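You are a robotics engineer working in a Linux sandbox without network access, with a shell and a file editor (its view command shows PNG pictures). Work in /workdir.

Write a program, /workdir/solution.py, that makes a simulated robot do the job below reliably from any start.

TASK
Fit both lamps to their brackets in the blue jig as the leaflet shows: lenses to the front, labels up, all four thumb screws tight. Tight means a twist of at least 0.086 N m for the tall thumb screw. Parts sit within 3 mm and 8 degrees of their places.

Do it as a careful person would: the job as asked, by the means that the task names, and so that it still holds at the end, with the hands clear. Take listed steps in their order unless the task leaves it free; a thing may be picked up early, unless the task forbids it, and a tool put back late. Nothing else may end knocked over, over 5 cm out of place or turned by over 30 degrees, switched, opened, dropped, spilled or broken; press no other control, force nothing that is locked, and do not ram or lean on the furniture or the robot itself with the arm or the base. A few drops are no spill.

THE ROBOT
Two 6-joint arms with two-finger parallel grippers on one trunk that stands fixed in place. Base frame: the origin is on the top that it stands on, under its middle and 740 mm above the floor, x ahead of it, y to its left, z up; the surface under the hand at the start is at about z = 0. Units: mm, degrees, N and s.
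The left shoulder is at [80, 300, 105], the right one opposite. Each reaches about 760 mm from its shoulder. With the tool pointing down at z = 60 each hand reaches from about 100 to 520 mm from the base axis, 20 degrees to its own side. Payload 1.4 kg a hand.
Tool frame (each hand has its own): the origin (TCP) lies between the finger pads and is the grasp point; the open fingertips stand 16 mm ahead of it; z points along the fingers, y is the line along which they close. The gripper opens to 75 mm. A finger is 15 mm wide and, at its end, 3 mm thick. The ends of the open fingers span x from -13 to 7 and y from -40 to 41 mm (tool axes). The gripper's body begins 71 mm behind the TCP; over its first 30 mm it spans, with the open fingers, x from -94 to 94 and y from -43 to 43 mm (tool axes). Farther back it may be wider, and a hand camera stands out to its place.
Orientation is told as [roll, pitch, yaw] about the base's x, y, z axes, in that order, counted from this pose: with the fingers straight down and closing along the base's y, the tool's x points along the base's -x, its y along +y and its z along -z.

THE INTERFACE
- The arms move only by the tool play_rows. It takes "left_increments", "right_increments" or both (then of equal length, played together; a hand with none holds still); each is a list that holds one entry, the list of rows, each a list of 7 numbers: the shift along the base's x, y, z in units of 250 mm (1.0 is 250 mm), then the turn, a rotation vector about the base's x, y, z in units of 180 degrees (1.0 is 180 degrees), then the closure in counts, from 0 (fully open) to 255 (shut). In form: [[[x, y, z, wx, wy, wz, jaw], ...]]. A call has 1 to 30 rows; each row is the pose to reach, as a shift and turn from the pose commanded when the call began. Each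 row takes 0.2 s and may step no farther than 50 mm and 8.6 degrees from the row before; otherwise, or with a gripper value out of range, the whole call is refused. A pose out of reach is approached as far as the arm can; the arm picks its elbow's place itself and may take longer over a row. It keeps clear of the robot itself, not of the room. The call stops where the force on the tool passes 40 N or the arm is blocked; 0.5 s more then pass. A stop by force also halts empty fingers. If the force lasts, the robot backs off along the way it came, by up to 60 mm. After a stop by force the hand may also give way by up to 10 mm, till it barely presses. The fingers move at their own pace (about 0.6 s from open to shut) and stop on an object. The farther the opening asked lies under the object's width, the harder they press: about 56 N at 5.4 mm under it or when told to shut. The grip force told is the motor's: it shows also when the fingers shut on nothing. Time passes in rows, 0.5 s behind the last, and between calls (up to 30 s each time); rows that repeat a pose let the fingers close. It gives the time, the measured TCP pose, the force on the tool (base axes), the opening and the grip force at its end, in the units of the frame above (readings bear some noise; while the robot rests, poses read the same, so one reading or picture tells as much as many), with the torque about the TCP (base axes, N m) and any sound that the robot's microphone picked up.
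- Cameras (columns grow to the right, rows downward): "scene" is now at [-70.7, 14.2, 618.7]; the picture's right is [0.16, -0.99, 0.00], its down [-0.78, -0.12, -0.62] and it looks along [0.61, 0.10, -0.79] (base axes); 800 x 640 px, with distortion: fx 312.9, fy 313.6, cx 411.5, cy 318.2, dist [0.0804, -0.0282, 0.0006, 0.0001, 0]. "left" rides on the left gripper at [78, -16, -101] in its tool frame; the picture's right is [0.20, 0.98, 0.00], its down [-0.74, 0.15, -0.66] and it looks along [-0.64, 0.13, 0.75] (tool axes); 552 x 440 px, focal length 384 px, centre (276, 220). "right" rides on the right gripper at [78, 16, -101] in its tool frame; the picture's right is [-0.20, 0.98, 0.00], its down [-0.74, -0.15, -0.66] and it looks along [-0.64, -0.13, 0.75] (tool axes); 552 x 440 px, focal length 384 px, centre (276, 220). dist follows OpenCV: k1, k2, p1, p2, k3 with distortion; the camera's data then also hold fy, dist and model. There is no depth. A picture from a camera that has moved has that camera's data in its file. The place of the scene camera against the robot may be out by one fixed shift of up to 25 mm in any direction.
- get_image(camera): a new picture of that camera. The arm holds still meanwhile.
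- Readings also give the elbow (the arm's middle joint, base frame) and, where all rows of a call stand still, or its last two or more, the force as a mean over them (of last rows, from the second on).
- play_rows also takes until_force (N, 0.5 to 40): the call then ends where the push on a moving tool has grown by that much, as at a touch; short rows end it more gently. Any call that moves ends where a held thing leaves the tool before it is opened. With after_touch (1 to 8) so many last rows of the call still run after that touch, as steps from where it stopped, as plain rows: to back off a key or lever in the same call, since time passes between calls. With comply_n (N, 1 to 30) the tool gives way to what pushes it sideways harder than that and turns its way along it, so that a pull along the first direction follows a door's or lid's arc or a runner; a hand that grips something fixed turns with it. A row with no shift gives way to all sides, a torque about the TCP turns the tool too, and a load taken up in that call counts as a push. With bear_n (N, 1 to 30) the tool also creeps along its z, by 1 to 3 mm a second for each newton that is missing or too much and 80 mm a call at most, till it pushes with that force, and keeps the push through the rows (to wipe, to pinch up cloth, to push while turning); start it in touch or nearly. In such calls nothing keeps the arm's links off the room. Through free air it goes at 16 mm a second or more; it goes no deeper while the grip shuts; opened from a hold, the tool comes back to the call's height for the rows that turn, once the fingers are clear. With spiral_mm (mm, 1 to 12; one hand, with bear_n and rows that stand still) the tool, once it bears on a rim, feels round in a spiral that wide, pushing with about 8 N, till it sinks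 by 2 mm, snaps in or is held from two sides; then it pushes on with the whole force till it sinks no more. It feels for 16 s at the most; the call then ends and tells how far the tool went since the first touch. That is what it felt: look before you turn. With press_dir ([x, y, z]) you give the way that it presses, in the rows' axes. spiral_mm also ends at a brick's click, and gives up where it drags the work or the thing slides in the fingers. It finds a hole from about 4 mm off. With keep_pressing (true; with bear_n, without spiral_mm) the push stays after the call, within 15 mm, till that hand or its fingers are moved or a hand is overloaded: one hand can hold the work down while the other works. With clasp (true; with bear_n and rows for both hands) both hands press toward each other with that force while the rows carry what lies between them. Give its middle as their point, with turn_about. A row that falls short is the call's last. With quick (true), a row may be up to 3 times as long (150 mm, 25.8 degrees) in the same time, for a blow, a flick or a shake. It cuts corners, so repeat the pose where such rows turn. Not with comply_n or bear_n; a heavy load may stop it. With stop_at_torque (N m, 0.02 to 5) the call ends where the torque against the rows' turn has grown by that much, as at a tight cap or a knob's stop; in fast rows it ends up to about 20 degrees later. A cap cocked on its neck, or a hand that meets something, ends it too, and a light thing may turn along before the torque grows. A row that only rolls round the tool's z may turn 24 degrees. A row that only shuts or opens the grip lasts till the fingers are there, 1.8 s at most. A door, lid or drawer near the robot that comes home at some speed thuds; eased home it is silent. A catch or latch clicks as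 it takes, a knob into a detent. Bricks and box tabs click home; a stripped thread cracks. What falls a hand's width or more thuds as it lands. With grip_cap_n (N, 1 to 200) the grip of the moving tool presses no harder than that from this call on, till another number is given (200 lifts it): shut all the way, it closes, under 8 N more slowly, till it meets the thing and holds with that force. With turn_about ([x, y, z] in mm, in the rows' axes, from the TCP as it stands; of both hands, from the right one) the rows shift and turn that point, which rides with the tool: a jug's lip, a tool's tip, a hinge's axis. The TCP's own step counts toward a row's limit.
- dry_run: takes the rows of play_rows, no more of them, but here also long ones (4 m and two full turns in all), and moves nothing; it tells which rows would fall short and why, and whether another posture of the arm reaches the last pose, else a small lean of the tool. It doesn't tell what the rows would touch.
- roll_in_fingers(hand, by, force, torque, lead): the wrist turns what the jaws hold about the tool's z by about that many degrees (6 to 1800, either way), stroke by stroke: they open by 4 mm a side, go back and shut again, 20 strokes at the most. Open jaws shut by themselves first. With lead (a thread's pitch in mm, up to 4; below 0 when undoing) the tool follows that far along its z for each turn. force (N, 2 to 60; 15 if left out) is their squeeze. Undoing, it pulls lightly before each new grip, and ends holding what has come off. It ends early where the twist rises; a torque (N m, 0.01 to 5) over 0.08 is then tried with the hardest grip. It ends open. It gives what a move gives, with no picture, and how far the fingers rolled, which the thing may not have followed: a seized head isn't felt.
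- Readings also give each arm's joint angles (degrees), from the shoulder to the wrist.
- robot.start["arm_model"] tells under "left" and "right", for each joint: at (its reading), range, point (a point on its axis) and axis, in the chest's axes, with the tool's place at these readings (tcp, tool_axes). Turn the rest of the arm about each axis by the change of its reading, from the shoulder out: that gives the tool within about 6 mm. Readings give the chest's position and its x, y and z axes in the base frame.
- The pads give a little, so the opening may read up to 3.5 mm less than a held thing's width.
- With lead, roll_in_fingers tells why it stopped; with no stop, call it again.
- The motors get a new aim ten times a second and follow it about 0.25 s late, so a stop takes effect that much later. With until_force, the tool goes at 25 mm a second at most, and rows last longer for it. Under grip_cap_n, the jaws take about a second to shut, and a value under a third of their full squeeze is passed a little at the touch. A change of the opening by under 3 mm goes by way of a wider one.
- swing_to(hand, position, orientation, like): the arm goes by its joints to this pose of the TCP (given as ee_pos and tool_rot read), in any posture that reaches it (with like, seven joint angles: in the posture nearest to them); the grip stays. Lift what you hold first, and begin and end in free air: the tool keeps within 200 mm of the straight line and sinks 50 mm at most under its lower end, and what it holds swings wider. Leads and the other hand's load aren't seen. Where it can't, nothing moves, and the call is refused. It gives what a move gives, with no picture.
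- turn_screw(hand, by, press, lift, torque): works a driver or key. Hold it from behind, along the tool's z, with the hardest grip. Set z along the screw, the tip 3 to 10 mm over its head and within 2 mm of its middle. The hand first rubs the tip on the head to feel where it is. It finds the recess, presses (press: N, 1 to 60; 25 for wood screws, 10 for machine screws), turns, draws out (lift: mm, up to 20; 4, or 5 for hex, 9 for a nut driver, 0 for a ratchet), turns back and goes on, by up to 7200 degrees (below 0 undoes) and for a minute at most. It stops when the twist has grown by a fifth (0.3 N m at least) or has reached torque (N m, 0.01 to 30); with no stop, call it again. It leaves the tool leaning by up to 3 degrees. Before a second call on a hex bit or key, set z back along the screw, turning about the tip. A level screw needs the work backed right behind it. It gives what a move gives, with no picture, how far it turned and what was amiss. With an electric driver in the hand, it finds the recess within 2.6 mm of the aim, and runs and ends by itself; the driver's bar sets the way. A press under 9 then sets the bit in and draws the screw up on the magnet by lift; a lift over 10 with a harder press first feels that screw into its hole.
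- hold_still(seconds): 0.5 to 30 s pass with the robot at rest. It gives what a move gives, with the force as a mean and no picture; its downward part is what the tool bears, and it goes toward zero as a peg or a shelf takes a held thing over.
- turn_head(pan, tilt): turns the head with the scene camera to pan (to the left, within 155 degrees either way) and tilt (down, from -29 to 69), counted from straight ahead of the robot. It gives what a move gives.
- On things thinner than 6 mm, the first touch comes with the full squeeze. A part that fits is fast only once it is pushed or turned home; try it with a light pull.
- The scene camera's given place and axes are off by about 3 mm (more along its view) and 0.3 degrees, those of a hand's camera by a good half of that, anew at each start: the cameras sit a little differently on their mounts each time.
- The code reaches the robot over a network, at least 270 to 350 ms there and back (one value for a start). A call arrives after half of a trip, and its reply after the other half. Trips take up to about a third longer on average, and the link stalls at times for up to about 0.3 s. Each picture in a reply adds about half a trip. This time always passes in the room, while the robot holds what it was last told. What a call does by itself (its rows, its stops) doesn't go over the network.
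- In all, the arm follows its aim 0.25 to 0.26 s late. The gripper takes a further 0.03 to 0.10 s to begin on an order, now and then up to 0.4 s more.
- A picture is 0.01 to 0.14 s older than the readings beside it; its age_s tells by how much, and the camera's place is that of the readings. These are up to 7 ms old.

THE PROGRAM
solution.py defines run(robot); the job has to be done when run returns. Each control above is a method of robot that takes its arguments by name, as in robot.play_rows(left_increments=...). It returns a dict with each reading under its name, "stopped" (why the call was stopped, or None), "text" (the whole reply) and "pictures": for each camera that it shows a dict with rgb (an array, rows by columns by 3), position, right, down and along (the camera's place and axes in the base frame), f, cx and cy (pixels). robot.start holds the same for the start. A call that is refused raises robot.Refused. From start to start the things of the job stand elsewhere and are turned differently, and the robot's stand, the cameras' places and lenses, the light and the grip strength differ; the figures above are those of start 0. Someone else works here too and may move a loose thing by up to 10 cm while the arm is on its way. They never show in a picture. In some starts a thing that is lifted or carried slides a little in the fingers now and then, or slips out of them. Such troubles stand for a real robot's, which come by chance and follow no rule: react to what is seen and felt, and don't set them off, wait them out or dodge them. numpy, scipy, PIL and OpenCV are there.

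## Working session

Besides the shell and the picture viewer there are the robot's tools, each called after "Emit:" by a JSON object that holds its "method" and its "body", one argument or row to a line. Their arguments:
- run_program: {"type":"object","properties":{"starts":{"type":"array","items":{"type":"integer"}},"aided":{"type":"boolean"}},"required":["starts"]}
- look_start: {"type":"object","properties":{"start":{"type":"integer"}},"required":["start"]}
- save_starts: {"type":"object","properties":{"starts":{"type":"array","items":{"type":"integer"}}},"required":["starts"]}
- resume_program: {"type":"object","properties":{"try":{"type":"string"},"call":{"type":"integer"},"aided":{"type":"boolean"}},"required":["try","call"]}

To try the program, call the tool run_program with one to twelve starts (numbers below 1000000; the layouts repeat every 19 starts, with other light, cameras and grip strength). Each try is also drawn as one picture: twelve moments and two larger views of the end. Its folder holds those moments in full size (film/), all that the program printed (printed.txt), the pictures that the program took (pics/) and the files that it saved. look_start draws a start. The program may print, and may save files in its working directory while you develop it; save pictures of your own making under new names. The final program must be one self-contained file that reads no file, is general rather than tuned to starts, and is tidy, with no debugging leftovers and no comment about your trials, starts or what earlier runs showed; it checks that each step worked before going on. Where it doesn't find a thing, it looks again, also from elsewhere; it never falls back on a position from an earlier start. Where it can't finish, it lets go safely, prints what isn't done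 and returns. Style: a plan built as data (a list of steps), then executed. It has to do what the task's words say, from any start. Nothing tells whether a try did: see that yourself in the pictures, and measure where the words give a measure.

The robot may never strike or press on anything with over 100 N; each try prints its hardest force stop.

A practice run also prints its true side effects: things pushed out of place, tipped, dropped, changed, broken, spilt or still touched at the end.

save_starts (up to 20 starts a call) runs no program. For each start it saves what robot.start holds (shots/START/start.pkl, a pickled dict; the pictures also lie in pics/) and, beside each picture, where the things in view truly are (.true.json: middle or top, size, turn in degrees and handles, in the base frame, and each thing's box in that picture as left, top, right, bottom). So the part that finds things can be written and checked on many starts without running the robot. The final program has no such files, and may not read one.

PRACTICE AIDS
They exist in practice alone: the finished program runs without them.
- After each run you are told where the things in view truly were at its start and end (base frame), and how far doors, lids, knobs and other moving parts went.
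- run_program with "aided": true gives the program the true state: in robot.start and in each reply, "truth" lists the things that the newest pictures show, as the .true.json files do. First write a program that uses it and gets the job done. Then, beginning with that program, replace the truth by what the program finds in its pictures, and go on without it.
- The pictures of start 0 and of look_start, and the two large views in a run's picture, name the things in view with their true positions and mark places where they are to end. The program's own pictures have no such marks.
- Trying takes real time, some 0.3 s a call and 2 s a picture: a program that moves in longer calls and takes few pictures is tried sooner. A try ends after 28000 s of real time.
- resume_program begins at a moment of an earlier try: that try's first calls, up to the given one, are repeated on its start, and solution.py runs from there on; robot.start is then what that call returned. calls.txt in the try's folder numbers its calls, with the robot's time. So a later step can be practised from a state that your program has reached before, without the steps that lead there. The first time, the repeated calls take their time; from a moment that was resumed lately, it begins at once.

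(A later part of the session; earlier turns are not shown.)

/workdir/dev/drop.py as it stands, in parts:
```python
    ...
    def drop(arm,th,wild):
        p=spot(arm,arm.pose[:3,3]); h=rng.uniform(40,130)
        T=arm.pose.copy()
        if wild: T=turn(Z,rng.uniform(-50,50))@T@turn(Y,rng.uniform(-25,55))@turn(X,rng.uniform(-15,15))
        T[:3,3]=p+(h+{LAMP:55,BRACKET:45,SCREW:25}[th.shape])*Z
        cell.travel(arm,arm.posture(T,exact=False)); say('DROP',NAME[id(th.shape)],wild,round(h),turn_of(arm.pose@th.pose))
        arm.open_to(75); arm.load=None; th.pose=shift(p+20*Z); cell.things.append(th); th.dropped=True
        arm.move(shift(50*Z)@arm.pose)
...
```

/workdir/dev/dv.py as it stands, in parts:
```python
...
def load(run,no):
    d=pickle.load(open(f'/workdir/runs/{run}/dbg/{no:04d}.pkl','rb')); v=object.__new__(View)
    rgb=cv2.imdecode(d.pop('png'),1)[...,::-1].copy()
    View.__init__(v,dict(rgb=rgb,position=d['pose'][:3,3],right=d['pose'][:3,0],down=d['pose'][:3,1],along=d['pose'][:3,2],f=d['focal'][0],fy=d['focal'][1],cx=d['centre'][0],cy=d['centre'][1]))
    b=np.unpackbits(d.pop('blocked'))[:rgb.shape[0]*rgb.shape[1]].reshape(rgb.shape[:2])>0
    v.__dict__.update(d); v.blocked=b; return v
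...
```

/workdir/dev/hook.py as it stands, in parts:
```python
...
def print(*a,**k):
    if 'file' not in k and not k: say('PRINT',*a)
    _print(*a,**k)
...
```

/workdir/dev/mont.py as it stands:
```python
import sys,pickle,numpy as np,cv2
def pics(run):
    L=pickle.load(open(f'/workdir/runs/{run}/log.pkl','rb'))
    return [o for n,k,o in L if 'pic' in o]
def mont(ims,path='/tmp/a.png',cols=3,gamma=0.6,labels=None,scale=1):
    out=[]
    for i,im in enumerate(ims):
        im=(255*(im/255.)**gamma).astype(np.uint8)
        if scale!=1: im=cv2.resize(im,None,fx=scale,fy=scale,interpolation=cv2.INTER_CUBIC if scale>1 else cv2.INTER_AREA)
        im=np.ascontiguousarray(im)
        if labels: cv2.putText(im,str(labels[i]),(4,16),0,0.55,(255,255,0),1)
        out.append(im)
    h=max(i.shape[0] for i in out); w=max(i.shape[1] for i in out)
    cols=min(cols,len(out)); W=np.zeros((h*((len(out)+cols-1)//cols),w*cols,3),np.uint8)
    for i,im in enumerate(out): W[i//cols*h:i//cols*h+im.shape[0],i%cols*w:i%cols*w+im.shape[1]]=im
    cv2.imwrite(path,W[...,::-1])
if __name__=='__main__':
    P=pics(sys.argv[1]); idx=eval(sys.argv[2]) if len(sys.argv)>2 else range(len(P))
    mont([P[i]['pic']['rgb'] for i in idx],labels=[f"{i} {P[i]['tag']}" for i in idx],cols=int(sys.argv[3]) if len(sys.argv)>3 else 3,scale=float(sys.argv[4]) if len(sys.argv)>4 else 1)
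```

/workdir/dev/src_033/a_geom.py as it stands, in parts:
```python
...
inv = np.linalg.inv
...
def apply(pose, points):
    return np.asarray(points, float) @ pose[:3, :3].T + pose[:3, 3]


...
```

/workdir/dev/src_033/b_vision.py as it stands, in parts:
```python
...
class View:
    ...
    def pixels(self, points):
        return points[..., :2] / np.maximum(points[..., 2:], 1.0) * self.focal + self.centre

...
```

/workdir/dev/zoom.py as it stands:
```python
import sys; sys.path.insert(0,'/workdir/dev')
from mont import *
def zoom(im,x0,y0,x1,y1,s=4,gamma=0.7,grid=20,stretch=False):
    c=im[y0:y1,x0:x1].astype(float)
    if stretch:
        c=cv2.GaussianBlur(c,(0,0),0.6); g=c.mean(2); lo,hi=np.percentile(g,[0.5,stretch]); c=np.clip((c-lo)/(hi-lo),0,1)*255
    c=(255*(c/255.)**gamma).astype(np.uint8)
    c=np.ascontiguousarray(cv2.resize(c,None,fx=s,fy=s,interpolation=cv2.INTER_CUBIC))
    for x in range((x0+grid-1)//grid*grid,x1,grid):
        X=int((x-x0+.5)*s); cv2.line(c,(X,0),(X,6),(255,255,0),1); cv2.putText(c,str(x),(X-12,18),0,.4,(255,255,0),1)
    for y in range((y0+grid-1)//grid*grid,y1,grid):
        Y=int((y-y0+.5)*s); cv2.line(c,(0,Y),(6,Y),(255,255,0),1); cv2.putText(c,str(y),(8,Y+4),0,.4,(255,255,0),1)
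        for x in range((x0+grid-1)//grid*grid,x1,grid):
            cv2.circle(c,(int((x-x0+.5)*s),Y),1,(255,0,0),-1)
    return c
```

Emit:
{"method": "run_program", "body": {
  "starts": [95,96,98,99,100,101,102,103,107,108,110,112],
  "aided": true
}}

```text
start 95: the program ran to its end; ended at 409 s after 172 calls; force stops 0; side effects: none; picture: runs/034_start95/film.png
truly, at the start (base frame, mm): steel lamp bracket middle [269.0, 204.0, 28.0], turned 89.0 degrees; taped spot lamp middle [413.0, 151.0, 33.0], turned -68.0 degrees; steel lamp bracket middle [202.0, 192.0, 28.0], turned -62.0 degrees; taped spot lamp middle [409.0, 263.0, 33.0], turned -115.0 degrees; tall thumb screw middle [250.0, -267.0, 17.0], turned -76.0 degrees; tall thumb screw middle [237.0, -218.0, 17.0], turned -76.0 degrees; tall thumb screw middle [225.0, -170.0, 17.0], turned -76.0 degrees; tall thumb screw middle [212.0, -121.0, 17.0], turned -76.0 degrees; screw holder middle [231.0, -194.0, 8.0], turned -76.0 degrees; leaflet middle [611.0, 16.0, 133.0], turned -92.0 degrees
truly, at the end (base frame, mm): steel lamp bracket middle [281.0, 335.0, 28.0], turned 98.0 degrees; taped spot lamp middle [390.0, 136.0, 33.0], turned -24.0 degrees; steel lamp bracket middle [280.0, 218.0, 15.0], turned -78.0 degrees; taped spot lamp middle [397.0, 271.0, 33.0], turned -115.0 degrees; tall thumb screw middle [248.0, -417.0, 7.0], turned -87.0 degrees; tall thumb screw middle [398.0, -126.0, 7.0], turned -68.0 degrees; tall thumb screw middle [225.0, -170.0, 17.0], turned -75.0 degrees; tall thumb screw middle [213.0, -122.0, 17.0], turned -75.0 degrees; scrap tray middle [357.0, -765.0, 18.0], turned -87.0 degrees; white tray middle [57.0, 745.0, 13.0],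 turned -90.0 degrees; round reflector middle [277.0, -920.0, 9.0], turned -90.0 degrees; frosted lens middle [367.0, -920.0, 7.0], turned -90.0 degrees; screw holder middle [232.0, -195.0, 8.0], turned -75.0 degrees
[40 95s] DONE
[172 408s] [('bracket', 28, 0), ('lamp', 33, 90), ('bracket', 15, 90), ('lamp', 33, 90), ('screw', 7, 43), ('screw', 7, 43)]

start 96: the program ran to its end; ended at 378 s after 161 calls; force stops 0; side effects: none; picture: runs/034_start96/film.png
truly, at the start (base frame, mm): steel lamp bracket middle [174.0, 80.0, 28.0], turned -2.0 degrees; taped spot lamp middle [375.0, 135.0, 33.0], turned -95.0 degrees; steel lamp bracket middle [206.0, 197.0, 28.0], turned 155.0 degrees; taped spot lamp middle [386.0, 246.0, 33.0], turned -120.0 degrees; tall thumb screw middle [183.0, -221.0, 17.0], turned -127.0 degrees; tall thumb screw middle [214.0, -181.0, 17.0], turned -127.0 degrees; tall thumb screw middle [244.0, -141.0, 17.0], turned -127.0 degrees; tall thumb screw middle [274.0, -101.0, 17.0], turned -127.0 degrees; screw holder middle [229.0, -161.0, 8.0], turned -127.0 degrees; leaflet middle [622.0, 123.0, 133.0], turned -91.0 degrees
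truly, at the end (base frame, mm): steel lamp bracket middle [315.0, 318.0, 28.0], turned 0.0 degrees; taped spot lamp middle [377.0, 135.0, 33.0], turned -94.0 degrees; steel lamp bracket middle [195.0, 161.0, 15.0], turned 137.0 degrees; taped spot lamp middle [370.0, 243.0, 33.0], turned -99.0 degrees; tall thumb screw middle [259.0, -349.0, 9.0], turned -81.0 degrees; tall thumb screw middle [427.0, -252.0, 10.0], turned -66.0 degrees; tall thumb screw middle [244.0, -141.0, 17.0], turned -127.0 degrees; tall thumb screw middle [274.0, -102.0, 17.0], turned -127.0 degrees; scrap tray middle [357.0, -765.0, 18.0], turned -87.0 degrees; white tray middle [57.0, 745.0, 13.0], turned -90.0 degrees; frosted lens middle [367.0, -920.0, 7.0], turned -90.0 degrees; screw holder middle [229.0, -162.0, 8.0], turned -127.0 degrees
[40 91s] DONE
[161 377s] [('bracket', 28, 0), ('lamp', 33, 90), ('bracket', 15, 90), ('lamp', 33, 90), ('screw', 9, 180), ('screw', 10, 90)]

start 98: the program ran to its end; ended at 342 s after 153 calls; force stops 0; side effects: none; picture: runs/034_start98/film.png
truly, at the start (base frame, mm): steel lamp bracket middle [215.0, 160.0, 28.0], turned -132.0 degrees; taped spot lamp middle [437.0, 205.0, 33.0], turned -105.0 degrees; steel lamp bracket middle [284.0, 314.0, 28.0], turned -116.0 degrees; taped spot lamp middle [418.0, 313.0, 33.0], turned -86.0 degrees; tall thumb screw middle [389.0, -329.0, 17.0], turned -68.0 degrees; tall thumb screw middle [370.0, -283.0, 17.0], turned -68.0 degrees; tall thumb screw middle [351.0, -237.0, 17.0], turned -68.0 degrees; tall thumb screw middle [332.0, -190.0, 17.0], turned -68.0 degrees; screw holder middle [361.0, -260.0, 8.0], turned -68.0 degrees; leaflet middle [600.0, -6.0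, 133.0], turned -87.0 degrees
truly, at the end (base frame, mm): steel lamp bracket middle [215.0, 160.0, 28.0], turned -132.0 degrees; taped spot lamp middle [468.0, 175.0, 31.0], turned -125.0 degrees; steel lamp bracket middle [239.0, 316.0, 15.0], turned -94.0 degrees; taped spot lamp middle [433.0, 379.0, 33.0], turned -85.0 degrees; tall thumb screw middle [201.0, -369.0, 7.0], turned -79.0 degrees; tall thumb screw middle [197.0, -173.0, 9.0], turned 124.0 degrees; tall thumb screw middle [351.0, -237.0, 17.0], turned -68.0 degrees; tall thumb screw middle [333.0, -191.0, 17.0], turned -68.0 degrees; scrap tray middle [357.0, -765.0, 18.0], turned -87.0 degrees; white tray middle [57.0, 745.0, 13.0], turned -90.0 degrees; round reflector middle [277.0, -920.0, 9.0], turned -90.0 degrees; frosted lens middle [367.0, -920.0, 7.0], turned -90.0 degrees; screw holder middle [361.0, -260.0, 8.0], turned -68.0 degrees
[40 90s] DONE
[153 342s] [('bracket', 28, 0), ('lamp', 31, 153), ('bracket', 15, 90), ('lamp', 33, 90), ('screw', 7, 43), ('screw', 9, 180)]

start 99: the program ran to its end; ended at 374 s after 164 calls; force stops 0; side effects: none; picture: runs/034_start99/film.png
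truly, at the start (base frame, mm): steel lamp bracket middle [240.0, 125.0, 28.0], turned 41.0 degrees; taped spot lamp middle [436.0, 147.0, 33.0], turned -64.0 degrees; steel lamp bracket middle [256.0, 314.0, 28.0], turned -98.0 degrees; taped spot lamp middle [348.0, 274.0, 33.0], turned -78.0 degrees; tall thumb screw middle [415.0, -260.0, 17.0], turned -78.0 degrees; tall thumb screw middle [405.0, -211.0, 17.0], turned -78.0 degrees; tall thumb screw middle [394.0, -162.0, 17.0], turned -78.0 degrees; tall thumb screw middle [383.0, -113.0, 17.0], turned -78.0 degrees; screw holder middle [399.0, -186.0, 8.0], turned -78.0 degrees; leaflet middle [604.0, 60.0, 133.0], turned -87.0 degrees
truly, at the end (base frame, mm): steel lamp bracket middle [255.0, 186.0, 28.0], turned 39.0 degrees; taped spot lamp middle [475.0, 139.0, 28.0], turned -102.0 degrees; steel lamp bracket middle [297.0, 283.0, 15.0], turned -138.0 degrees; taped spot lamp middle [376.0, 281.0, 33.0], turned -78.0 degrees; tall thumb screw middle [261.0, -248.0, 10.0], turned -123.0 degrees; tall thumb screw middle [186.0, -109.0, 7.0], turned 71.0 degrees; tall thumb screw middle [394.0, -162.0, 17.0], turned -78.0 degrees; tall thumb screw middle [383.0, -113.0, 17.0], turned -78.0 degrees; scrap tray middle [357.0, -765.0, 18.0], turned -87.0 degrees; white tray middle [57.0, 745.0, 13.0], turned -90.0 degrees; round reflector middle [277.0, -920.0, 9.0], turned -90.0 degrees; frosted lens middle [367.0, -920.0, 7.0], turned -90.0 degrees
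[40 94s] DONE
[164 373s] [('bracket', 28, 0), ('lamp', 28, 161), ('bracket', 15, 90), ('lamp', 33, 90), ('screw', 10, 90), ('screw', 7, 43)]

start 100: the program ran to its end; ended at 339 s after 149 calls; force stops 0; side effects: none; picture: runs/034_start100/film.png
truly, at the start (base frame, mm): steel lamp bracket middle [211.0, 163.0, 28.0], turned 8.0 degrees; taped spot lamp middle [444.0, 203.0, 33.0], turned -117.0 degrees; steel lamp bracket middle [345.0, 175.0, 28.0], turned -104.0 degrees; taped spot lamp middle [334.0, 284.0, 33.0], turned -86.0 degrees; tall thumb screw middle [170.0, -226.0, 17.0], turned -100.0 degrees; tall thumb screw middle [179.0, -176.0, 17.0], turned -100.0 degrees; tall thumb screw middle [188.0, -127.0, 17.0], turned -100.0 degrees; tall thumb screw middle [196.0, -78.0, 17.0], turned -100.0 degrees; leaflet middle [615.0, 145.0, 133.0], turned -85.0 degrees; screw holder middle [183.0, -152.0, 8.0], turned -100.0 degrees
truly, at the end (base frame, mm): steel lamp bracket middle [276.0, 185.0, 28.0], turned -5.0 degrees; taped spot lamp middle [446.0, 210.0, 33.0], turned -116.0 degrees; steel lamp bracket middle [391.0, 357.0, 28.0], turned -117.0 degrees; taped spot lamp middle [421.0, 312.0, 33.0], turned -85.0 degrees; tall thumb screw middle [306.0, -253.0, 10.0], turned -85.0 degrees; tall thumb screw middle [328.0, -179.0, 9.0], turned 117.0 degrees; tall thumb screw middle [188.0, -128.0, 17.0], turned -99.0 degrees; tall thumb screw middle [196.0, -78.0, 17.0], turned -99.0 degrees; scrap tray middle [357.0, -765.0, 18.0], turned -87.0 degrees; frosted lens middle [367.0, -920.0, 7.0], turned -90.0 degrees
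[40 91s] DONE
[149 338s] [('bracket', 28, 0), ('lamp', 33, 90), ('bracket', 28, 0), ('lamp', 33, 90), ('screw', 10, 90), ('screw', 9, 180)]

start 101: the program ran to its end; ended at 386 s after 168 calls; force stops 0; side effects: none; picture: runs/034_start101/film.png
truly, at the start (base frame, mm): steel lamp bracket middle [204.0, 114.0, 28.0], turned -30.0 degrees; taped spot lamp middle [398.0, 157.0, 33.0], turned -49.0 degrees; steel lamp bracket middle [295.0, 261.0, 28.0], turned -60.0 degrees; taped spot lamp middle [433.0, 304.0, 33.0], turned -97.0 degrees; tall thumb screw middle [204.0, -250.0, 17.0], turned -74.0 degrees; tall thumb screw middle [190.0, -202.0, 17.0], turned -74.0 degrees; tall thumb screw middle [177.0, -154.0, 17.0], turned -74.0 degrees; tall thumb screw middle [380.0, -156.0, 9.0], turned -161.0 degrees; leaflet middle [616.0, 135.0, 133.0], turned -92.0 degrees; screw holder middle [183.0, -178.0, 8.0], turned -74.0 degrees
truly, at the end (base frame, mm): steel lamp bracket middle [247.0, 140.0, 28.0], turned -29.0 degrees; taped spot lamp middle [403.0, 170.0, 33.0], turned -47.0 degrees; steel lamp bracket middle [242.0, 216.0, 15.0], turned -53.0 degrees; taped spot lamp middle [473.0, 274.0, 27.0], turned -113.0 degrees; tall thumb screw middle [203.0, -341.0, 10.0], turned -142.0 degrees; tall thumb screw middle [191.0, -202.0, 17.0], turned -74.0 degrees; tall thumb screw middle [177.0, -154.0, 17.0], turned -74.0 degrees; tall thumb screw middle [382.0, -155.0, 9.0], turned -162.0 degrees; scrap tray middle [357.0, -765.0, 18.0], turned -87.0 degrees; white tray middle [57.0, 745.0, 13.0], turned -90.0 degrees; round reflector middle [277.0, -920.0, 9.0], turned -90.0 degrees; frosted lens middle [367.0,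 -920.0, 7.0], turned -90.0 degrees; screw holder middle [184.0, -178.0, 8.0], turned -74.0 degrees
[40 92s] DONE
[168 386s] [('bracket', 28, 0), ('lamp', 33, 90), ('bracket', 15, 90), ('lamp', 27, 163), ('screw', 10, 90), ('screw', 9, 0)]

start 102: the program ran to its end; ended at 354 s after 154 calls; force stops 0; side effects: none; picture: runs/034_start102/film.png
truly, at the start (base frame, mm): steel lamp bracket middle [280.0, 137.0, 28.0], turned -82.0 degrees; taped spot lamp middle [366.0, 134.0, 33.0], turned -82.0 degrees; steel lamp bracket middle [228.0, 299.0, 28.0], turned -110.0 degrees; taped spot lamp middle [358.0, 233.0, 33.0], turned -62.0 degrees; tall thumb screw middle [172.0, -169.0, 17.0], turned -98.0 degrees; tall thumb screw middle [179.0, -120.0, 17.0], turned -98.0 degrees; tall thumb screw middle [186.0, -70.0, 17.0], turned -98.0 degrees; tall thumb screw middle [315.0, -77.0, 9.0], turned -73.0 degrees; screw holder middle [182.0, -95.0, 8.0], turned -98.0 degrees; leaflet middle [619.0, -7.0, 133.0], turned -94.0 degrees
truly, at the end (base frame, mm): steel lamp bracket middle [231.0, 123.0, 28.0], turned -83.0 degrees; taped spot lamp middle [461.0, 547.0, 27.0], turned 1.0 degrees; steel lamp bracket middle [268.0, 346.0, 28.0], turned -84.0 degrees; taped spot lamp middle [351.0, 265.0, 33.0], turned -61.0 degrees; tall thumb screw middle [372.0, -219.0, 9.0], turned -27.0 degrees; tall thumb screw middle [179.0, -120.0, 17.0], turned -98.0 degrees; tall thumb screw middle [186.0, -70.0, 17.0], turned -98.0 degrees; tall thumb screw middle [342.0, -129.0, 7.0], turned -80.0 degrees; scrap tray middle [357.0, -765.0, 18.0], turned -87.0 degrees; white tray middle [57.0, 745.0, 13.0], turned -90.0 degrees; round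 reflector middle [277.0, -920.0, 9.0], turned -90.0 degrees; frosted lens middle [367.0, -920.0, 7.0], turned -90.0 degrees
[40 92s] DONE
[154 353s] [('bracket', 28, 0), ('lamp', 27, 0), ('bracket', 28, 0), ('lamp', 33, 90), ('screw', 9, 180), ('screw', 7, 43)]

start 103: the program ran to its end; ended at 381 s after 162 calls; force stops 0; side effects: none; picture: runs/034_start103/film.png
truly, at the start (base frame, mm): steel lamp bracket middle [177.0, 112.0, 28.0], turned -80.0 degrees; taped spot lamp middle [368.0, 187.0, 33.0], turned -107.0 degrees; steel lamp bracket middle [216.0, 238.0, 28.0], turned 58.0 degrees; taped spot lamp middle [492.0, 317.0, 33.0], turned -61.0 degrees; tall thumb screw middle [233.0, -244.0, 17.0], turned -56.0 degrees; tall thumb screw middle [205.0, -203.0, 17.0], turned -56.0 degrees; tall thumb screw middle [177.0, -162.0, 17.0], turned -56.0 degrees; tall thumb screw middle [149.0, -120.0, 17.0], turned -56.0 degrees; screw holder middle [191.0, -182.0, 8.0], turned -56.0 degrees; leaflet middle [599.0, -50.0, 133.0], turned -92.0 degrees
truly, at the end (base frame, mm): steel lamp bracket middle [275.0, 321.0, 28.0], turned -79.0 degrees; taped spot lamp middle [378.0, 193.0, 33.0], turned -107.0 degrees; steel lamp bracket middle [218.0, 181.0, 28.0], turned 27.0 degrees; taped spot lamp middle [417.0, 391.0, 27.0], turned -12.0 degrees; tall thumb screw middle [233.0, -244.0, 17.0], turned -56.0 degrees; tall thumb screw middle [205.0, -203.0, 17.0], turned -56.0 degrees; tall thumb screw middle [405.0, -257.0, 9.0], turned 134.0 degrees; tall thumb screw middle [379.0, -60.0, 9.0], turned -7.0 degrees; scrap tray middle [357.0, -765.0, 18.0], turned -87.0 degrees; round reflector middle [277.0, -920.0,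 9.0], turned -90.0 degrees; frosted lens middle [367.0, -920.0, 7.0], turned -90.0 degrees; screw holder middle [191.0, -182.0, 8.0], turned -56.0 degrees
[40 93s] DONE
[162 380s] [('bracket', 28, 0), ('lamp', 33, 90), ('bracket', 28, 0), ('lamp', 27, 163), ('screw', 9, 180), ('screw', 9, 180)]

start 107: the program ran to its end; ended at 354 s after 151 calls; force stops 0; side effects: none; picture: runs/034_start107/film.png
truly, at the start (base frame, mm): steel lamp bracket middle [236.0, 268.0, 28.0], turned 65.0 degrees; taped spot lamp middle [383.0, 273.0, 33.0], turned -64.0 degrees; taped spot lamp middle [401.0, 429.0, 33.0], turned -94.0 degrees; tall thumb screw middle [166.0, -60.0, 17.0], turned -83.0 degrees; tall thumb screw middle [160.0, -10.0, 17.0], turned -83.0 degrees; tall thumb screw middle [155.0, 39.0, 17.0], turned -83.0 degrees; tall thumb screw middle [238.0, 20.0, 9.0], turned 67.0 degrees; leaflet middle [608.0, 157.0, 133.0], turned -94.0 degrees; screw holder middle [158.0, 14.0, 8.0], turned -83.0 degrees; scrap tray middle [357.0, -665.0, 18.0], turned -87.0 degrees
truly, at the end (base frame, mm): steel lamp bracket middle [239.0, 242.0, 28.0], turned 64.0 degrees; taped spot lamp middle [422.0, 323.0, 27.0], turned 32.0 degrees; steel lamp bracket middle [174.0, 403.0, 15.0], turned 102.0 degrees; taped spot lamp middle [394.0, 415.0, 33.0], turned -89.0 degrees; tall thumb screw middle [166.0, -60.0, 17.0], turned -83.0 degrees; tall thumb screw middle [160.0, -10.0, 17.0], turned -83.0 degrees; tall thumb screw middle [155.0, 39.0, 17.0], turned -83.0 degrees; tall thumb screw middle [299.0, -44.0, 9.0], turned -60.0 degrees; scrap tray middle [357.0, -665.0, 18.0], turned -87.0 degrees; round reflector middle [277.0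, -820.0, 9.0], turned -90.0 degrees; frosted lens middle [367.0, -820.0, 7.0], turned -90.0 degrees; white tray middle [57.0, 845.0, 13.0], turned -90.0 degrees
[40 94s] DONE
[151 354s] [('bracket', 28, 0), ('lamp', 27, 163), ('bracket', 15, 90), ('lamp', 33, 90), ('screw', 9, 180)]

start 108: the program ran to its end; ended at 359 s after 157 calls; force stops 0; side effects: none; picture: runs/034_start108/film.png
truly, at the start (base frame, mm): steel lamp bracket middle [280.0, 270.0, 28.0], turned 129.0 degrees; taped spot lamp middle [456.0, 299.0, 33.0], turned -67.0 degrees; taped spot lamp middle [393.0, 428.0, 33.0], turned -62.0 degrees; tall thumb screw middle [204.0, -128.0, 17.0], turned -58.0 degrees; tall thumb screw middle [178.0, -86.0, 17.0], turned -58.0 degrees; tall thumb screw middle [151.0, -43.0, 17.0], turned -58.0 degrees; tall thumb screw middle [124.0, -1.0, 17.0], turned -58.0 degrees; leaflet middle [617.0, 89.0, 133.0], turned -89.0 degrees; screw holder middle [164.0, -64.0, 8.0], turned -58.0 degrees
truly, at the end (base frame, mm): steel lamp bracket middle [294.0, 230.0, 28.0], turned 135.0 degrees; taped spot lamp middle [436.0, 296.0, 33.0], turned -62.0 degrees; steel lamp bracket middle [271.0, 383.0, 28.0], turned -92.0 degrees; taped spot lamp middle [343.0, 337.0, 27.0], turned 19.0 degrees; tall thumb screw middle [204.0, -128.0, 17.0], turned -58.0 degrees; tall thumb screw middle [268.0, -264.0, 7.0], turned -90.0 degrees; tall thumb screw middle [151.0, -43.0, 17.0], turned -58.0 degrees; tall thumb screw middle [482.0, -127.0, 10.0], turned -31.0 degrees; scrap tray middle [357.0, -665.0, 18.0], turned -87.0 degrees; round reflector middle [277.0, -820.0, 9.0], turned -90.0 degrees; frosted lens middle [367.0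, -820.0, 7.0], turned -90.0 degrees
[40 94s] DONE
[157 358s] [('bracket', 28, 0), ('lamp', 33, 90), ('bracket', 28, 0), ('lamp', 27, 0), ('screw', 7, 43), ('screw', 10, 90)]

start 110: the program ran to its end; ended at 365 s after 153 calls; force stops 0; side effects: none; picture: runs/034_start110/film.png
truly, at the start (base frame, mm): steel lamp bracket middle [209.0, 250.0, 28.0], turned 12.0 degrees; taped spot lamp middle [411.0, 252.0, 33.0], turned -112.0 degrees; steel lamp bracket middle [210.0, 357.0, 28.0], turned -70.0 degrees; taped spot lamp middle [383.0, 371.0, 33.0], turned -100.0 degrees; tall thumb screw middle [192.0, -130.0, 17.0], turned -69.0 degrees; tall thumb screw middle [174.0, -83.0, 17.0], turned -69.0 degrees; tall thumb screw middle [156.0, -37.0, 17.0], turned -69.0 degrees; tall thumb screw middle [292.0, -52.0, 9.0], turned 151.0 degrees; leaflet middle [605.0, 124.0, 133.0], turned -95.0 degrees; screw holder middle [165.0, -60.0, 8.0], turned -69.0 degrees
truly, at the end (base frame, mm): steel lamp bracket middle [245.0, 230.0, 28.0], turned 36.0 degrees; taped spot lamp middle [413.0, 260.0, 33.0], turned -113.0 degrees; steel lamp bracket middle [240.0, 385.0, 28.0], turned -70.0 degrees; taped spot lamp middle [469.0, 471.0, 33.0], turned 22.0 degrees; tall thumb screw middle [336.0, -173.0, 9.0], turned 91.0 degrees; tall thumb screw middle [174.0, -83.0, 17.0], turned -69.0 degrees; tall thumb screw middle [155.0, -37.0, 17.0], turned -69.0 degrees; tall thumb screw middle [253.0, -117.0, 9.0], turned 81.0 degrees; scrap tray middle [357.0, -715.0, 18.0], turned -87.0 degrees; round reflector middle [277.0, -870.0, 9.0], turned -90.0 degrees; frosted lens middle [367.0, -870.0, 7.0], turned -90.0 degrees
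[40 94s] DONE
[153 364s] [('bracket', 28, 0), ('lamp', 33, 90), ('bracket', 28, 0), ('lamp', 33, 90), ('screw', 9, 180), ('screw', 9, 180)]

start 112: the program ran to its end; ended at 412 s after 173 calls; force stops 0; side effects: none; picture: runs/034_start112/film.png
truly, at the start (base frame, mm): steel lamp bracket middle [231.0, 229.0, 28.0], turned -25.0 degrees; taped spot lamp middle [418.0, 290.0, 33.0], turned -58.0 degrees; steel lamp bracket middle [265.0, 357.0, 28.0], turned -111.0 degrees; taped spot lamp middle [406.0, 411.0, 33.0], turned -114.0 degrees; tall thumb screw middle [380.0, -130.0, 17.0], turned -56.0 degrees; tall thumb screw middle [352.0, -88.0, 17.0], turned -56.0 degrees; tall thumb screw middle [324.0, -47.0, 17.0], turned -56.0 degrees; tall thumb screw middle [296.0, -6.0, 17.0], turned -56.0 degrees; leaflet middle [608.0, 167.0, 133.0], turned -97.0 degrees; screw holder middle [338.0, -68.0, 8.0], turned -56.0 degrees; scrap tray middle [357.0, -665.0, 18.0], turned -87.0 degrees
truly, at the end (base frame, mm): steel lamp bracket middle [178.0, 259.0, 15.0], turned -59.0 degrees; taped spot lamp middle [412.0, 335.0, 35.0], turned -10.0 degrees; steel lamp bracket middle [254.0, 366.0, 28.0], turned -108.0 degrees; taped spot lamp middle [400.0, 415.0, 33.0], turned -112.0 degrees; tall thumb screw middle [380.0, -130.0, 17.0], turned -56.0 degrees; tall thumb screw middle [353.0, -88.0, 17.0], turned -56.0 degrees; tall thumb screw middle [230.0, -156.0, 9.0], turned -56.0 degrees; tall thumb screw middle [269.0, -277.0, 9.0], turned -24.0 degrees; scrap tray middle [357.0, -665.0, 18.0], turned -87.0 degrees; round reflector middle [277.0, -820.0, 9.0], turned -90.0 degrees; frosted lens middle [367.0, -820.0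, 7.0], turned -90.0 degrees
[40 92s] DONE
[173 412s] [('bracket', 15, 90), ('lamp', 35, 109), ('bracket', 28, 0), ('lamp', 33, 90), ('screw', 9, 0), ('screw', 9, 180)]
```

```bash
cd /workdir/dev
grep -h "FAILED" ../runs/034_*/log.txt | cut -c1-150; python - <<'E'
from lib import *
import dv
ims=[];lab=[]
for f in sorted(glob.glob('/workdir/runs/034_*/data.pkl')):
    run=f.split('/')[3]
    D=pickle.load(open(f,'rb'))
    for cam,no,t in D[1:]:
        if 'lamp' in t['name'] and (t['tilt']!=90 or run[-3:]=='110'):
            v=dv.load(run,no); u=v.pixels(apply(inv(v.pose),np.array(t['centre'],float)))
            x0,y0=int(np.clip(u[0]-115,0,552-230)),int(np.clip(u[1]-115,0,440-230))
            ims.append((255*(v.rgb[y0:y0+230,x0:x0+230]/255.)**.5).astype(np.uint8)); lab.append(f"{run[9:]} {no} t{t['tilt']} y{t['yaw']:.0f}")
print(D[1]); mont(ims,cols=6,gamma=1,labels=lab); print(len(ims))
E
```

```text
[96 221s] FAILED 4 the left hand was stopped in row 6 (left hand): the held thing left the tool; the commanded pose is now the measured one
[78 183s] FAILED 3 the screw is not where it was seen
[56 141s] FAILED 1 the left hand was stopped in row 6 (left hand): the held thing left the tool; the commanded pose is now the measured one
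[52 124s] FAILED 1 the left hand was stopped in row 6 (left hand): the held thing left the tool; the commanded pose is now the measured one
[57 133s] FAILED 2 the part is not where it was seen
('left', 137, {'name': 'taped spot lamp', 'centre': [475.0, 139.0, 28.0], 'size': [69.0, 67.0, 54.0], 'yaw': -102.0, 'tilt': 161, 'foot_top_z': [-9.0, 64.0]})
24
```

View /tmp/a.png

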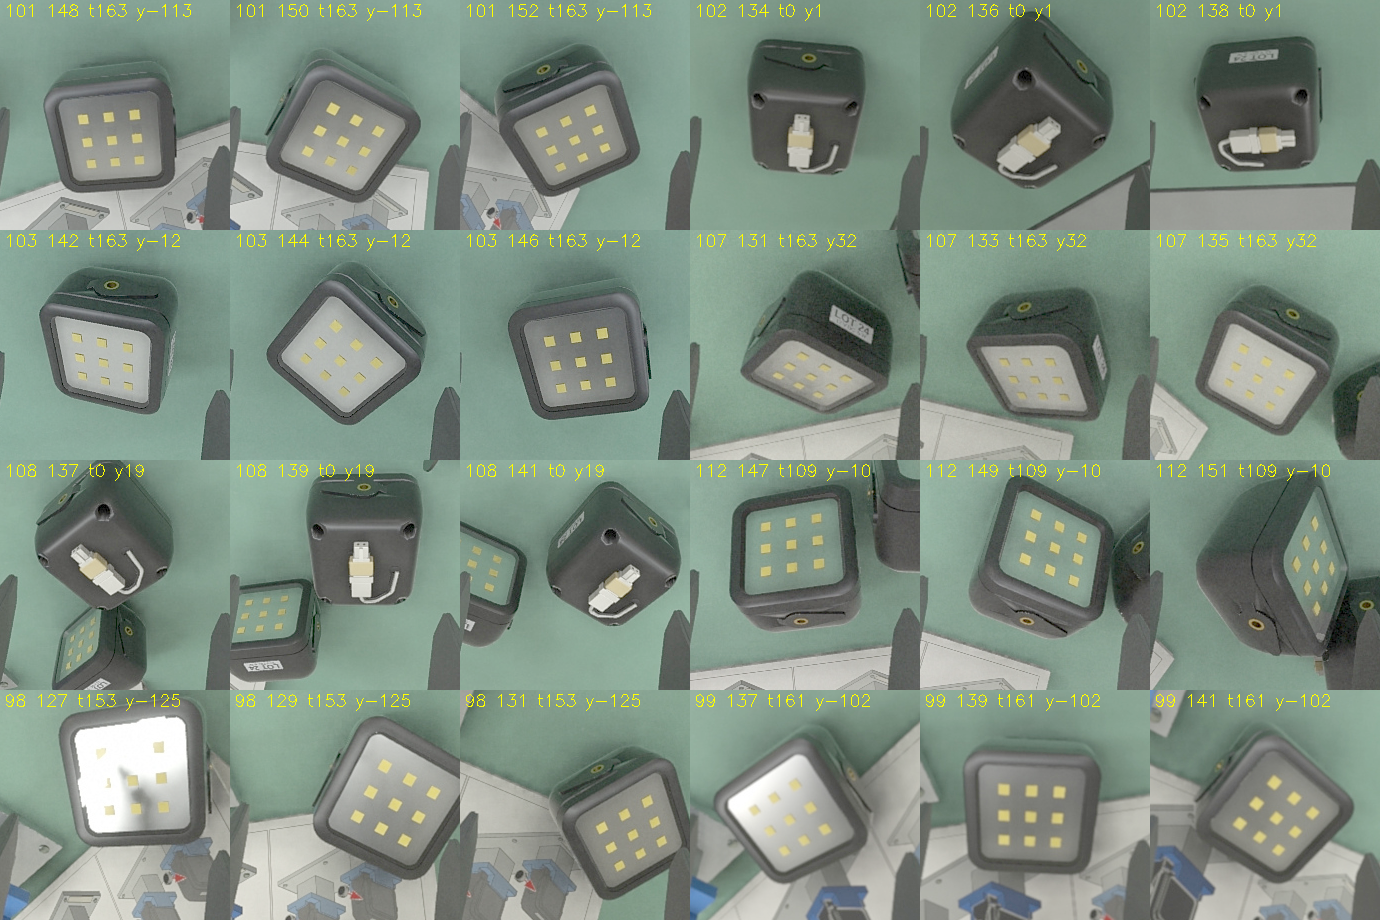

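```bash
cd /workdir/runs; for f in $(grep -l "FAILED [14]" 034_*/log.txt); do echo $f; grep -B14 -A1 "FAILED [14]" $f | grep -v NOTE | cut -c1-190; done; for f in $(grep -l "FAILED [23]" 034_*/log.txt); do echo $f; grep -B5 "FAILED [23]" $f | cut -c1-170; done
```

```text
034_start100/log.txt
[87 199s]   sight LAMP share 0.89 n 250 at [432.25 199.17  33.34] moved [ 0.03 -1.48  0.04 -0.06 -0.94 -7.6 ]
[88 202s]     play l 5 at [414.64 207.15  93.29] q-cmd [ 0.05 -0.59  0.85  0.48  0.47  0.59] open 74.9 0.1 F [-3.8, 0.1, -1.8]
[89 206s]     play l 10 at [421.13 204.93  93.34] q-cmd [-0.08  0.54 -0.54  0.34 -0.12  0.04] open 74.9 0.1 F [1.1, 0.4, 0.0]
[89 206s]   settle left 1 calls [ 0.88 -0.13 -0.59  0.04  0.22 -0.01] bias [ 0.02 -0.32 -0.02 -0.09  0.07  0.02]
[90 206s]   sight LAMP share 0.89 n 323 at [432.13 200.09  33.86] moved [-0.12  0.91  0.52 -0.17 -0.03 -0.71]
[90 206s] > take
[91 210s]     play l 10 at [422.52 205.19  87.32] q-cmd [ 0.03  0.17 -0.3   0.23 -0.01  0.13] open 74.9 0.0 F [1.6, -0.8, -0.7]
[91 210s]   settle left 1 calls [ 0.2  -0.43  0.58  0.06 -0.02 -0.  ] bias [-0.01 -0.33  0.06 -0.14  0.04 -0.  ]
[92 215s]     play l 13 at [428.88 202.53  64.51] q-cmd [-0.02 -0.2  -0.13  0.02 -0.   -0.02] open 74.9 0.1 F [0.3, -0.5, 0.6]
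[92 215s]   ease left [ 0.71 -0.04  1.85 -0.08 -0.29 -0.  ] 
[93 216s]     play l 1 at [428.78 202.23  64.51] q-cmd [-0.02 -0.19 -0.14  0.04 -0.1  -0.02] open 71.0 55.1 F [-0.6, 0.0, 0.6]
[94 219s] STOPPED play_rows: stopped in row 6 (left hand): the held thing left the tool; the commanded pose is now the measured one
[96 221s]     play l 6 at [431.38 201.63 109.06] q-cmd [ 0.    1.29  0.98 -1.13  0.05  0.02] open 0.0 42.3 F [0.9, 0.0, 0.5]
[96 221s] FAILED 4 the left hand was stopped in row 6 (left hand): the held thing left the tool; the commanded pose is now the measured one
[97 223s]     play l 1 at [431.28 201.64 109.06] q-cmd [-0.   -0.24 -0.06 -0.02  0.06 -0.  ] open 74.5 0.2 F [-0.4, -0.2, -0.8]
034_start110/log.txt
[47 115s]   settle left 2 calls [-0.11  0.42 -0.43 -0.02  0.07  0.17] bias [ 0.07 -0.23 -0.28  0.02 -0.04 -0.07]
[48 120s]     play l 13 at [405.36 259.17  68.28] q-cmd [-0.08 -0.2  -0.81 -0.12  0.46 -0.18] open 75.1 0.0 F [0.9, -0.2, 1.4]
[48 120s]   ease left [ 5.11  1.33  5.06  0.35 -1.2   0.03] 
[49 124s]     play l 11 at [393.58 260.12  95.87] q-cmd [ 0.06  0.11 -0.31 -0.05 -0.05 -0.04] open 75.1 0.1 F [0.7, 0.3, 0.0]
[49 124s]   ease left [ 1.57 -0.62  0.87 -0.06 -0.24 -0.1 ] 
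[50 124s]   sight LAMP share 0.87 n 303 at [403.73 256.26  34.42] moved [-0.61  0.5   0.02 -0.02  0.02 -1.26]
[51 129s]     play l 11 at [393.83 261.82  86.97] q-cmd [-0.02 -0.06  0.2  -0.17 -0.12 -0.03] open 75.1 0.0 F [0.1, -0.2, -1.7]
[51 129s]   settle left 1 calls [-0.3  -0.22 -0.35 -0.02 -0.15 -0.15] bias [ 0.06 -0.16 -0.41  0.13 -0.03 -0.03]
[52 134s]     play l 13 at [402.32 258.97  64.93] q-cmd [ 0.07  0.14 -0.54  0.12  0.04 -0.07] open 75.1 0.1 F [0.4, 0.1, 0.2]
[52 134s]   ease left [ 2.19 -0.48  1.69  0.03 -0.29 -0.12] 
[53 136s]     play l 1 at [402.22 258.86  64.93] q-cmd [-0.02  0.1  -0.48  0.07 -0.18 -0.05] open 71.0 54.0 F [-0.9, -0.6, 0.0]
[54 139s] STOPPED play_rows: stopped in row 6 (left hand): the held thing left the tool; the commanded pose is now the measured one
[56 141s]     play l 6 at [404.48 257.87 113.2 ] q-cmd [ 0.1   1.18  0.8  -0.88 -0.04 -0.03] open 0.0 40.3 F [0.9, -0.2, 0.6]
[56 141s] FAILED 1 the left hand was stopped in row 6 (left hand): the held thing left the tool; the commanded pose is now the measured one
[57 142s]     play l 1 at [404.48 257.77 113.2 ] q-cmd [ 0.09 -0.15 -0.39  0.11 -0.02  0.  ] open 74.7 0.1 F [-0.4, -0.3, -0.7]
034_start96/log.txt
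[43 101s]     play l 5 at [332.59 134.83  93.96] q-cmd [ 0.23  0.16 -0.01  0.98  0.09  0.68] open 75.1 0.1 F [-1.7, 1.1, -1.2]
[44 104s]     play l 10 at [336.98 133.78  95.7 ] q-cmd [-0.05 -0.07 -0.1   0.03 -0.14 -0.01] open 75.1 0.1 F [1.0, -1.3, 0.2]
[44 104s]   settle left 1 calls [ 0.3  -0.27  0.65 -0.03  0.   -0.08] bias [-0.   -0.27 -0.07 -0.08 -0.05  0.03]
[45 104s]   sight LAMP share 0.88 n 314 at [350.05 133.75  34.28] moved [ 0.03  0.56 -0.18 -0.22 -0.04 -0.65]
[45 104s] > take
[46 108s]     play l 11 at [337.11 135.45  86.91] q-cmd [ 0.05 -0.58  0.69 -0.35 -0.18 -0.1 ] open 75.1 0.1 F [-1.3, 0.2, -1.0]
[47 112s]     play l 9 at [338.32 134.64  87.25] q-cmd [ 0.1  -0.15  0.12 -0.04 -0.01  0.25] open 75.1 0.0 F [0.8, 0.0, -0.1]
[47 112s]   settle left 2 calls [-0.59 -0.55  0.09  0.04  0.    0.04] bias [-0.1  -0.08 -0.3  -0.01 -0.05  0.03]
[48 117s]     play l 13 at [345.53 135.31  62.24] q-cmd [-0.18  0.16 -0.01  0.06 -0.15 -0.1 ] open 75.1 0.0 F [0.1, -0.6, -0.2]
[48 117s]   ease left [ 0.05  0.75 -0.85  0.01  0.25  0.05] 
[49 119s]     play l 1 at [345.44 135.12  62.34] q-cmd [-0.14  0.16 -0.03  0.08 -0.13 -0.06] open 71.3 51.5 F [-0.3, -0.8, 0.7]
[50 122s] STOPPED play_rows: stopped in row 6 (left hand): the held thing left the tool; the commanded pose is now the measured one
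[52 124s]     play l 6 at [346.31 134.9  112.87] q-cmd [-0.05  0.75  0.86 -0.63 -0.06 -0.08] open 0.0 38.9 F [0.8, -0.8, -0.4]
[52 124s] FAILED 1 the left hand was stopped in row 6 (left hand): the held thing left the tool; the commanded pose is now the measured one
[53 125s]     play l 1 at [346.21 134.91 112.77] q-cmd [-0.09 -0.1  -0.26 -0.03 -0.04  0.03] open 74.8 0.1 F [0.1, -0.1, -0.8]
034_start107/log.txt
[74 177s]     play r 1 at [250.3   20.36  82.55] q-cmd [-0.19 -0.85  0.38  0.24  0.9  -0.95] open 38.1 0.0 F [-2.2, -1.2, -1.0]
[75 181s]     play r 14 at [249.68  20.87  44.74] q-cmd [-0.04 -0.17 -0.2   0.03  0.26 -0.  ] open 38.1 0.0 F [0.1, 1.2, 0.4]
[75 181s]   settle right 1 calls [ 1.13  0.08  1.31  0.02 -0.55  0.02] bias [-0.   -0.13 -0.11 -0.   -0.21 -0.03]
[76 181s]   sight SCREW share 0.00 n 0 at [246.9   21.79  14.52] moved [ 0.06  0.01 -0.01 -0.   -0.    0.  ]
[77 183s]     play r 5 at [251.23  20.82  78.75] q-cmd [-0.14  0.32  0.12 -0.75  0.39 -0.05] open 38.1 0.1 F [0.1, 0.6, 0.3]
[78 183s] FAILED 3 the screw is not where it was seen
034_start98/log.txt
[55 128s]     play l 12 at [235.11 587.02 185.55] q-cmd [ 0.05  0.44 -0.71  0.37 -0.23 -0.5 ] open 75.1 0.1 F [1.2, 2.6, 1.6]
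[56 133s]     play l 16 at [248.87 349.52 114.14] q-cmd [-0.17 -0.09 -0.73  0.5   0.27  0.63] open 75.1 0.0 F [-0.5, -0.6, 0.5]
[57 133s]   sight BRACKET share 0.36 n 48 at [334.27 281.15  -0.48] moved [ 3.38 -0.83 -0.48  0.11  0.38  7.43]
[57 133s]   sight BRACKET share 0.36 n 22 at [395.83 399.96   0.01] moved [  4.17   5.66   0.01   0.01   0.02 -19.02]
[57 133s]   sight BRACKET share 0.40 n 28 at [407.38 256.7    0.13] moved [-0.57 -3.26  0.13 -0.    0.   -9.17]
[57 133s] FAILED 2 the part is not where it was seen
```

```bash
cd /workdir/dev; python - <<'E'
from lib import *
import dv
ims=[];lab=[];seen={}
for f in sorted(glob.glob('/workdir/runs/034_*/data.pkl')):
    run=f.split('/')[3]
    D=pickle.load(open(f,'rb'))
    for cam,no,t in D[1:]:
        k=(t['name'][-5:],t['tilt'])
        if 'lamp' in t['name'] or seen.get(k,0)>=(9 if 'screw' in t['name'] else 6): continue
        seen[k]=seen.get(k,0)+1
        v=dv.load(run,no); u=v.pixels(apply(inv(v.pose),np.array(t['centre'],float))); r=60 if 'screw' in t['name'] else 110
        x0,y0=int(np.clip(u[0]-r,0,552-2*r)),int(np.clip(u[1]-r,0,440-2*r))
        ims.append((k,cv2.resize((255*(v.rgb[y0:y0+2*r,x0:x0+2*r]/255.)**.6).astype(np.uint8),(160,160),interpolation=cv2.INTER_CUBIC),f"{run[9:]} {no} t{t['tilt']}"))
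ims.sort(key=lambda e:e[0])
mont([e[1] for e in ims],cols=9,gamma=1,labels=[e[2] for e in ims])
E
```

```text
(no output)
```

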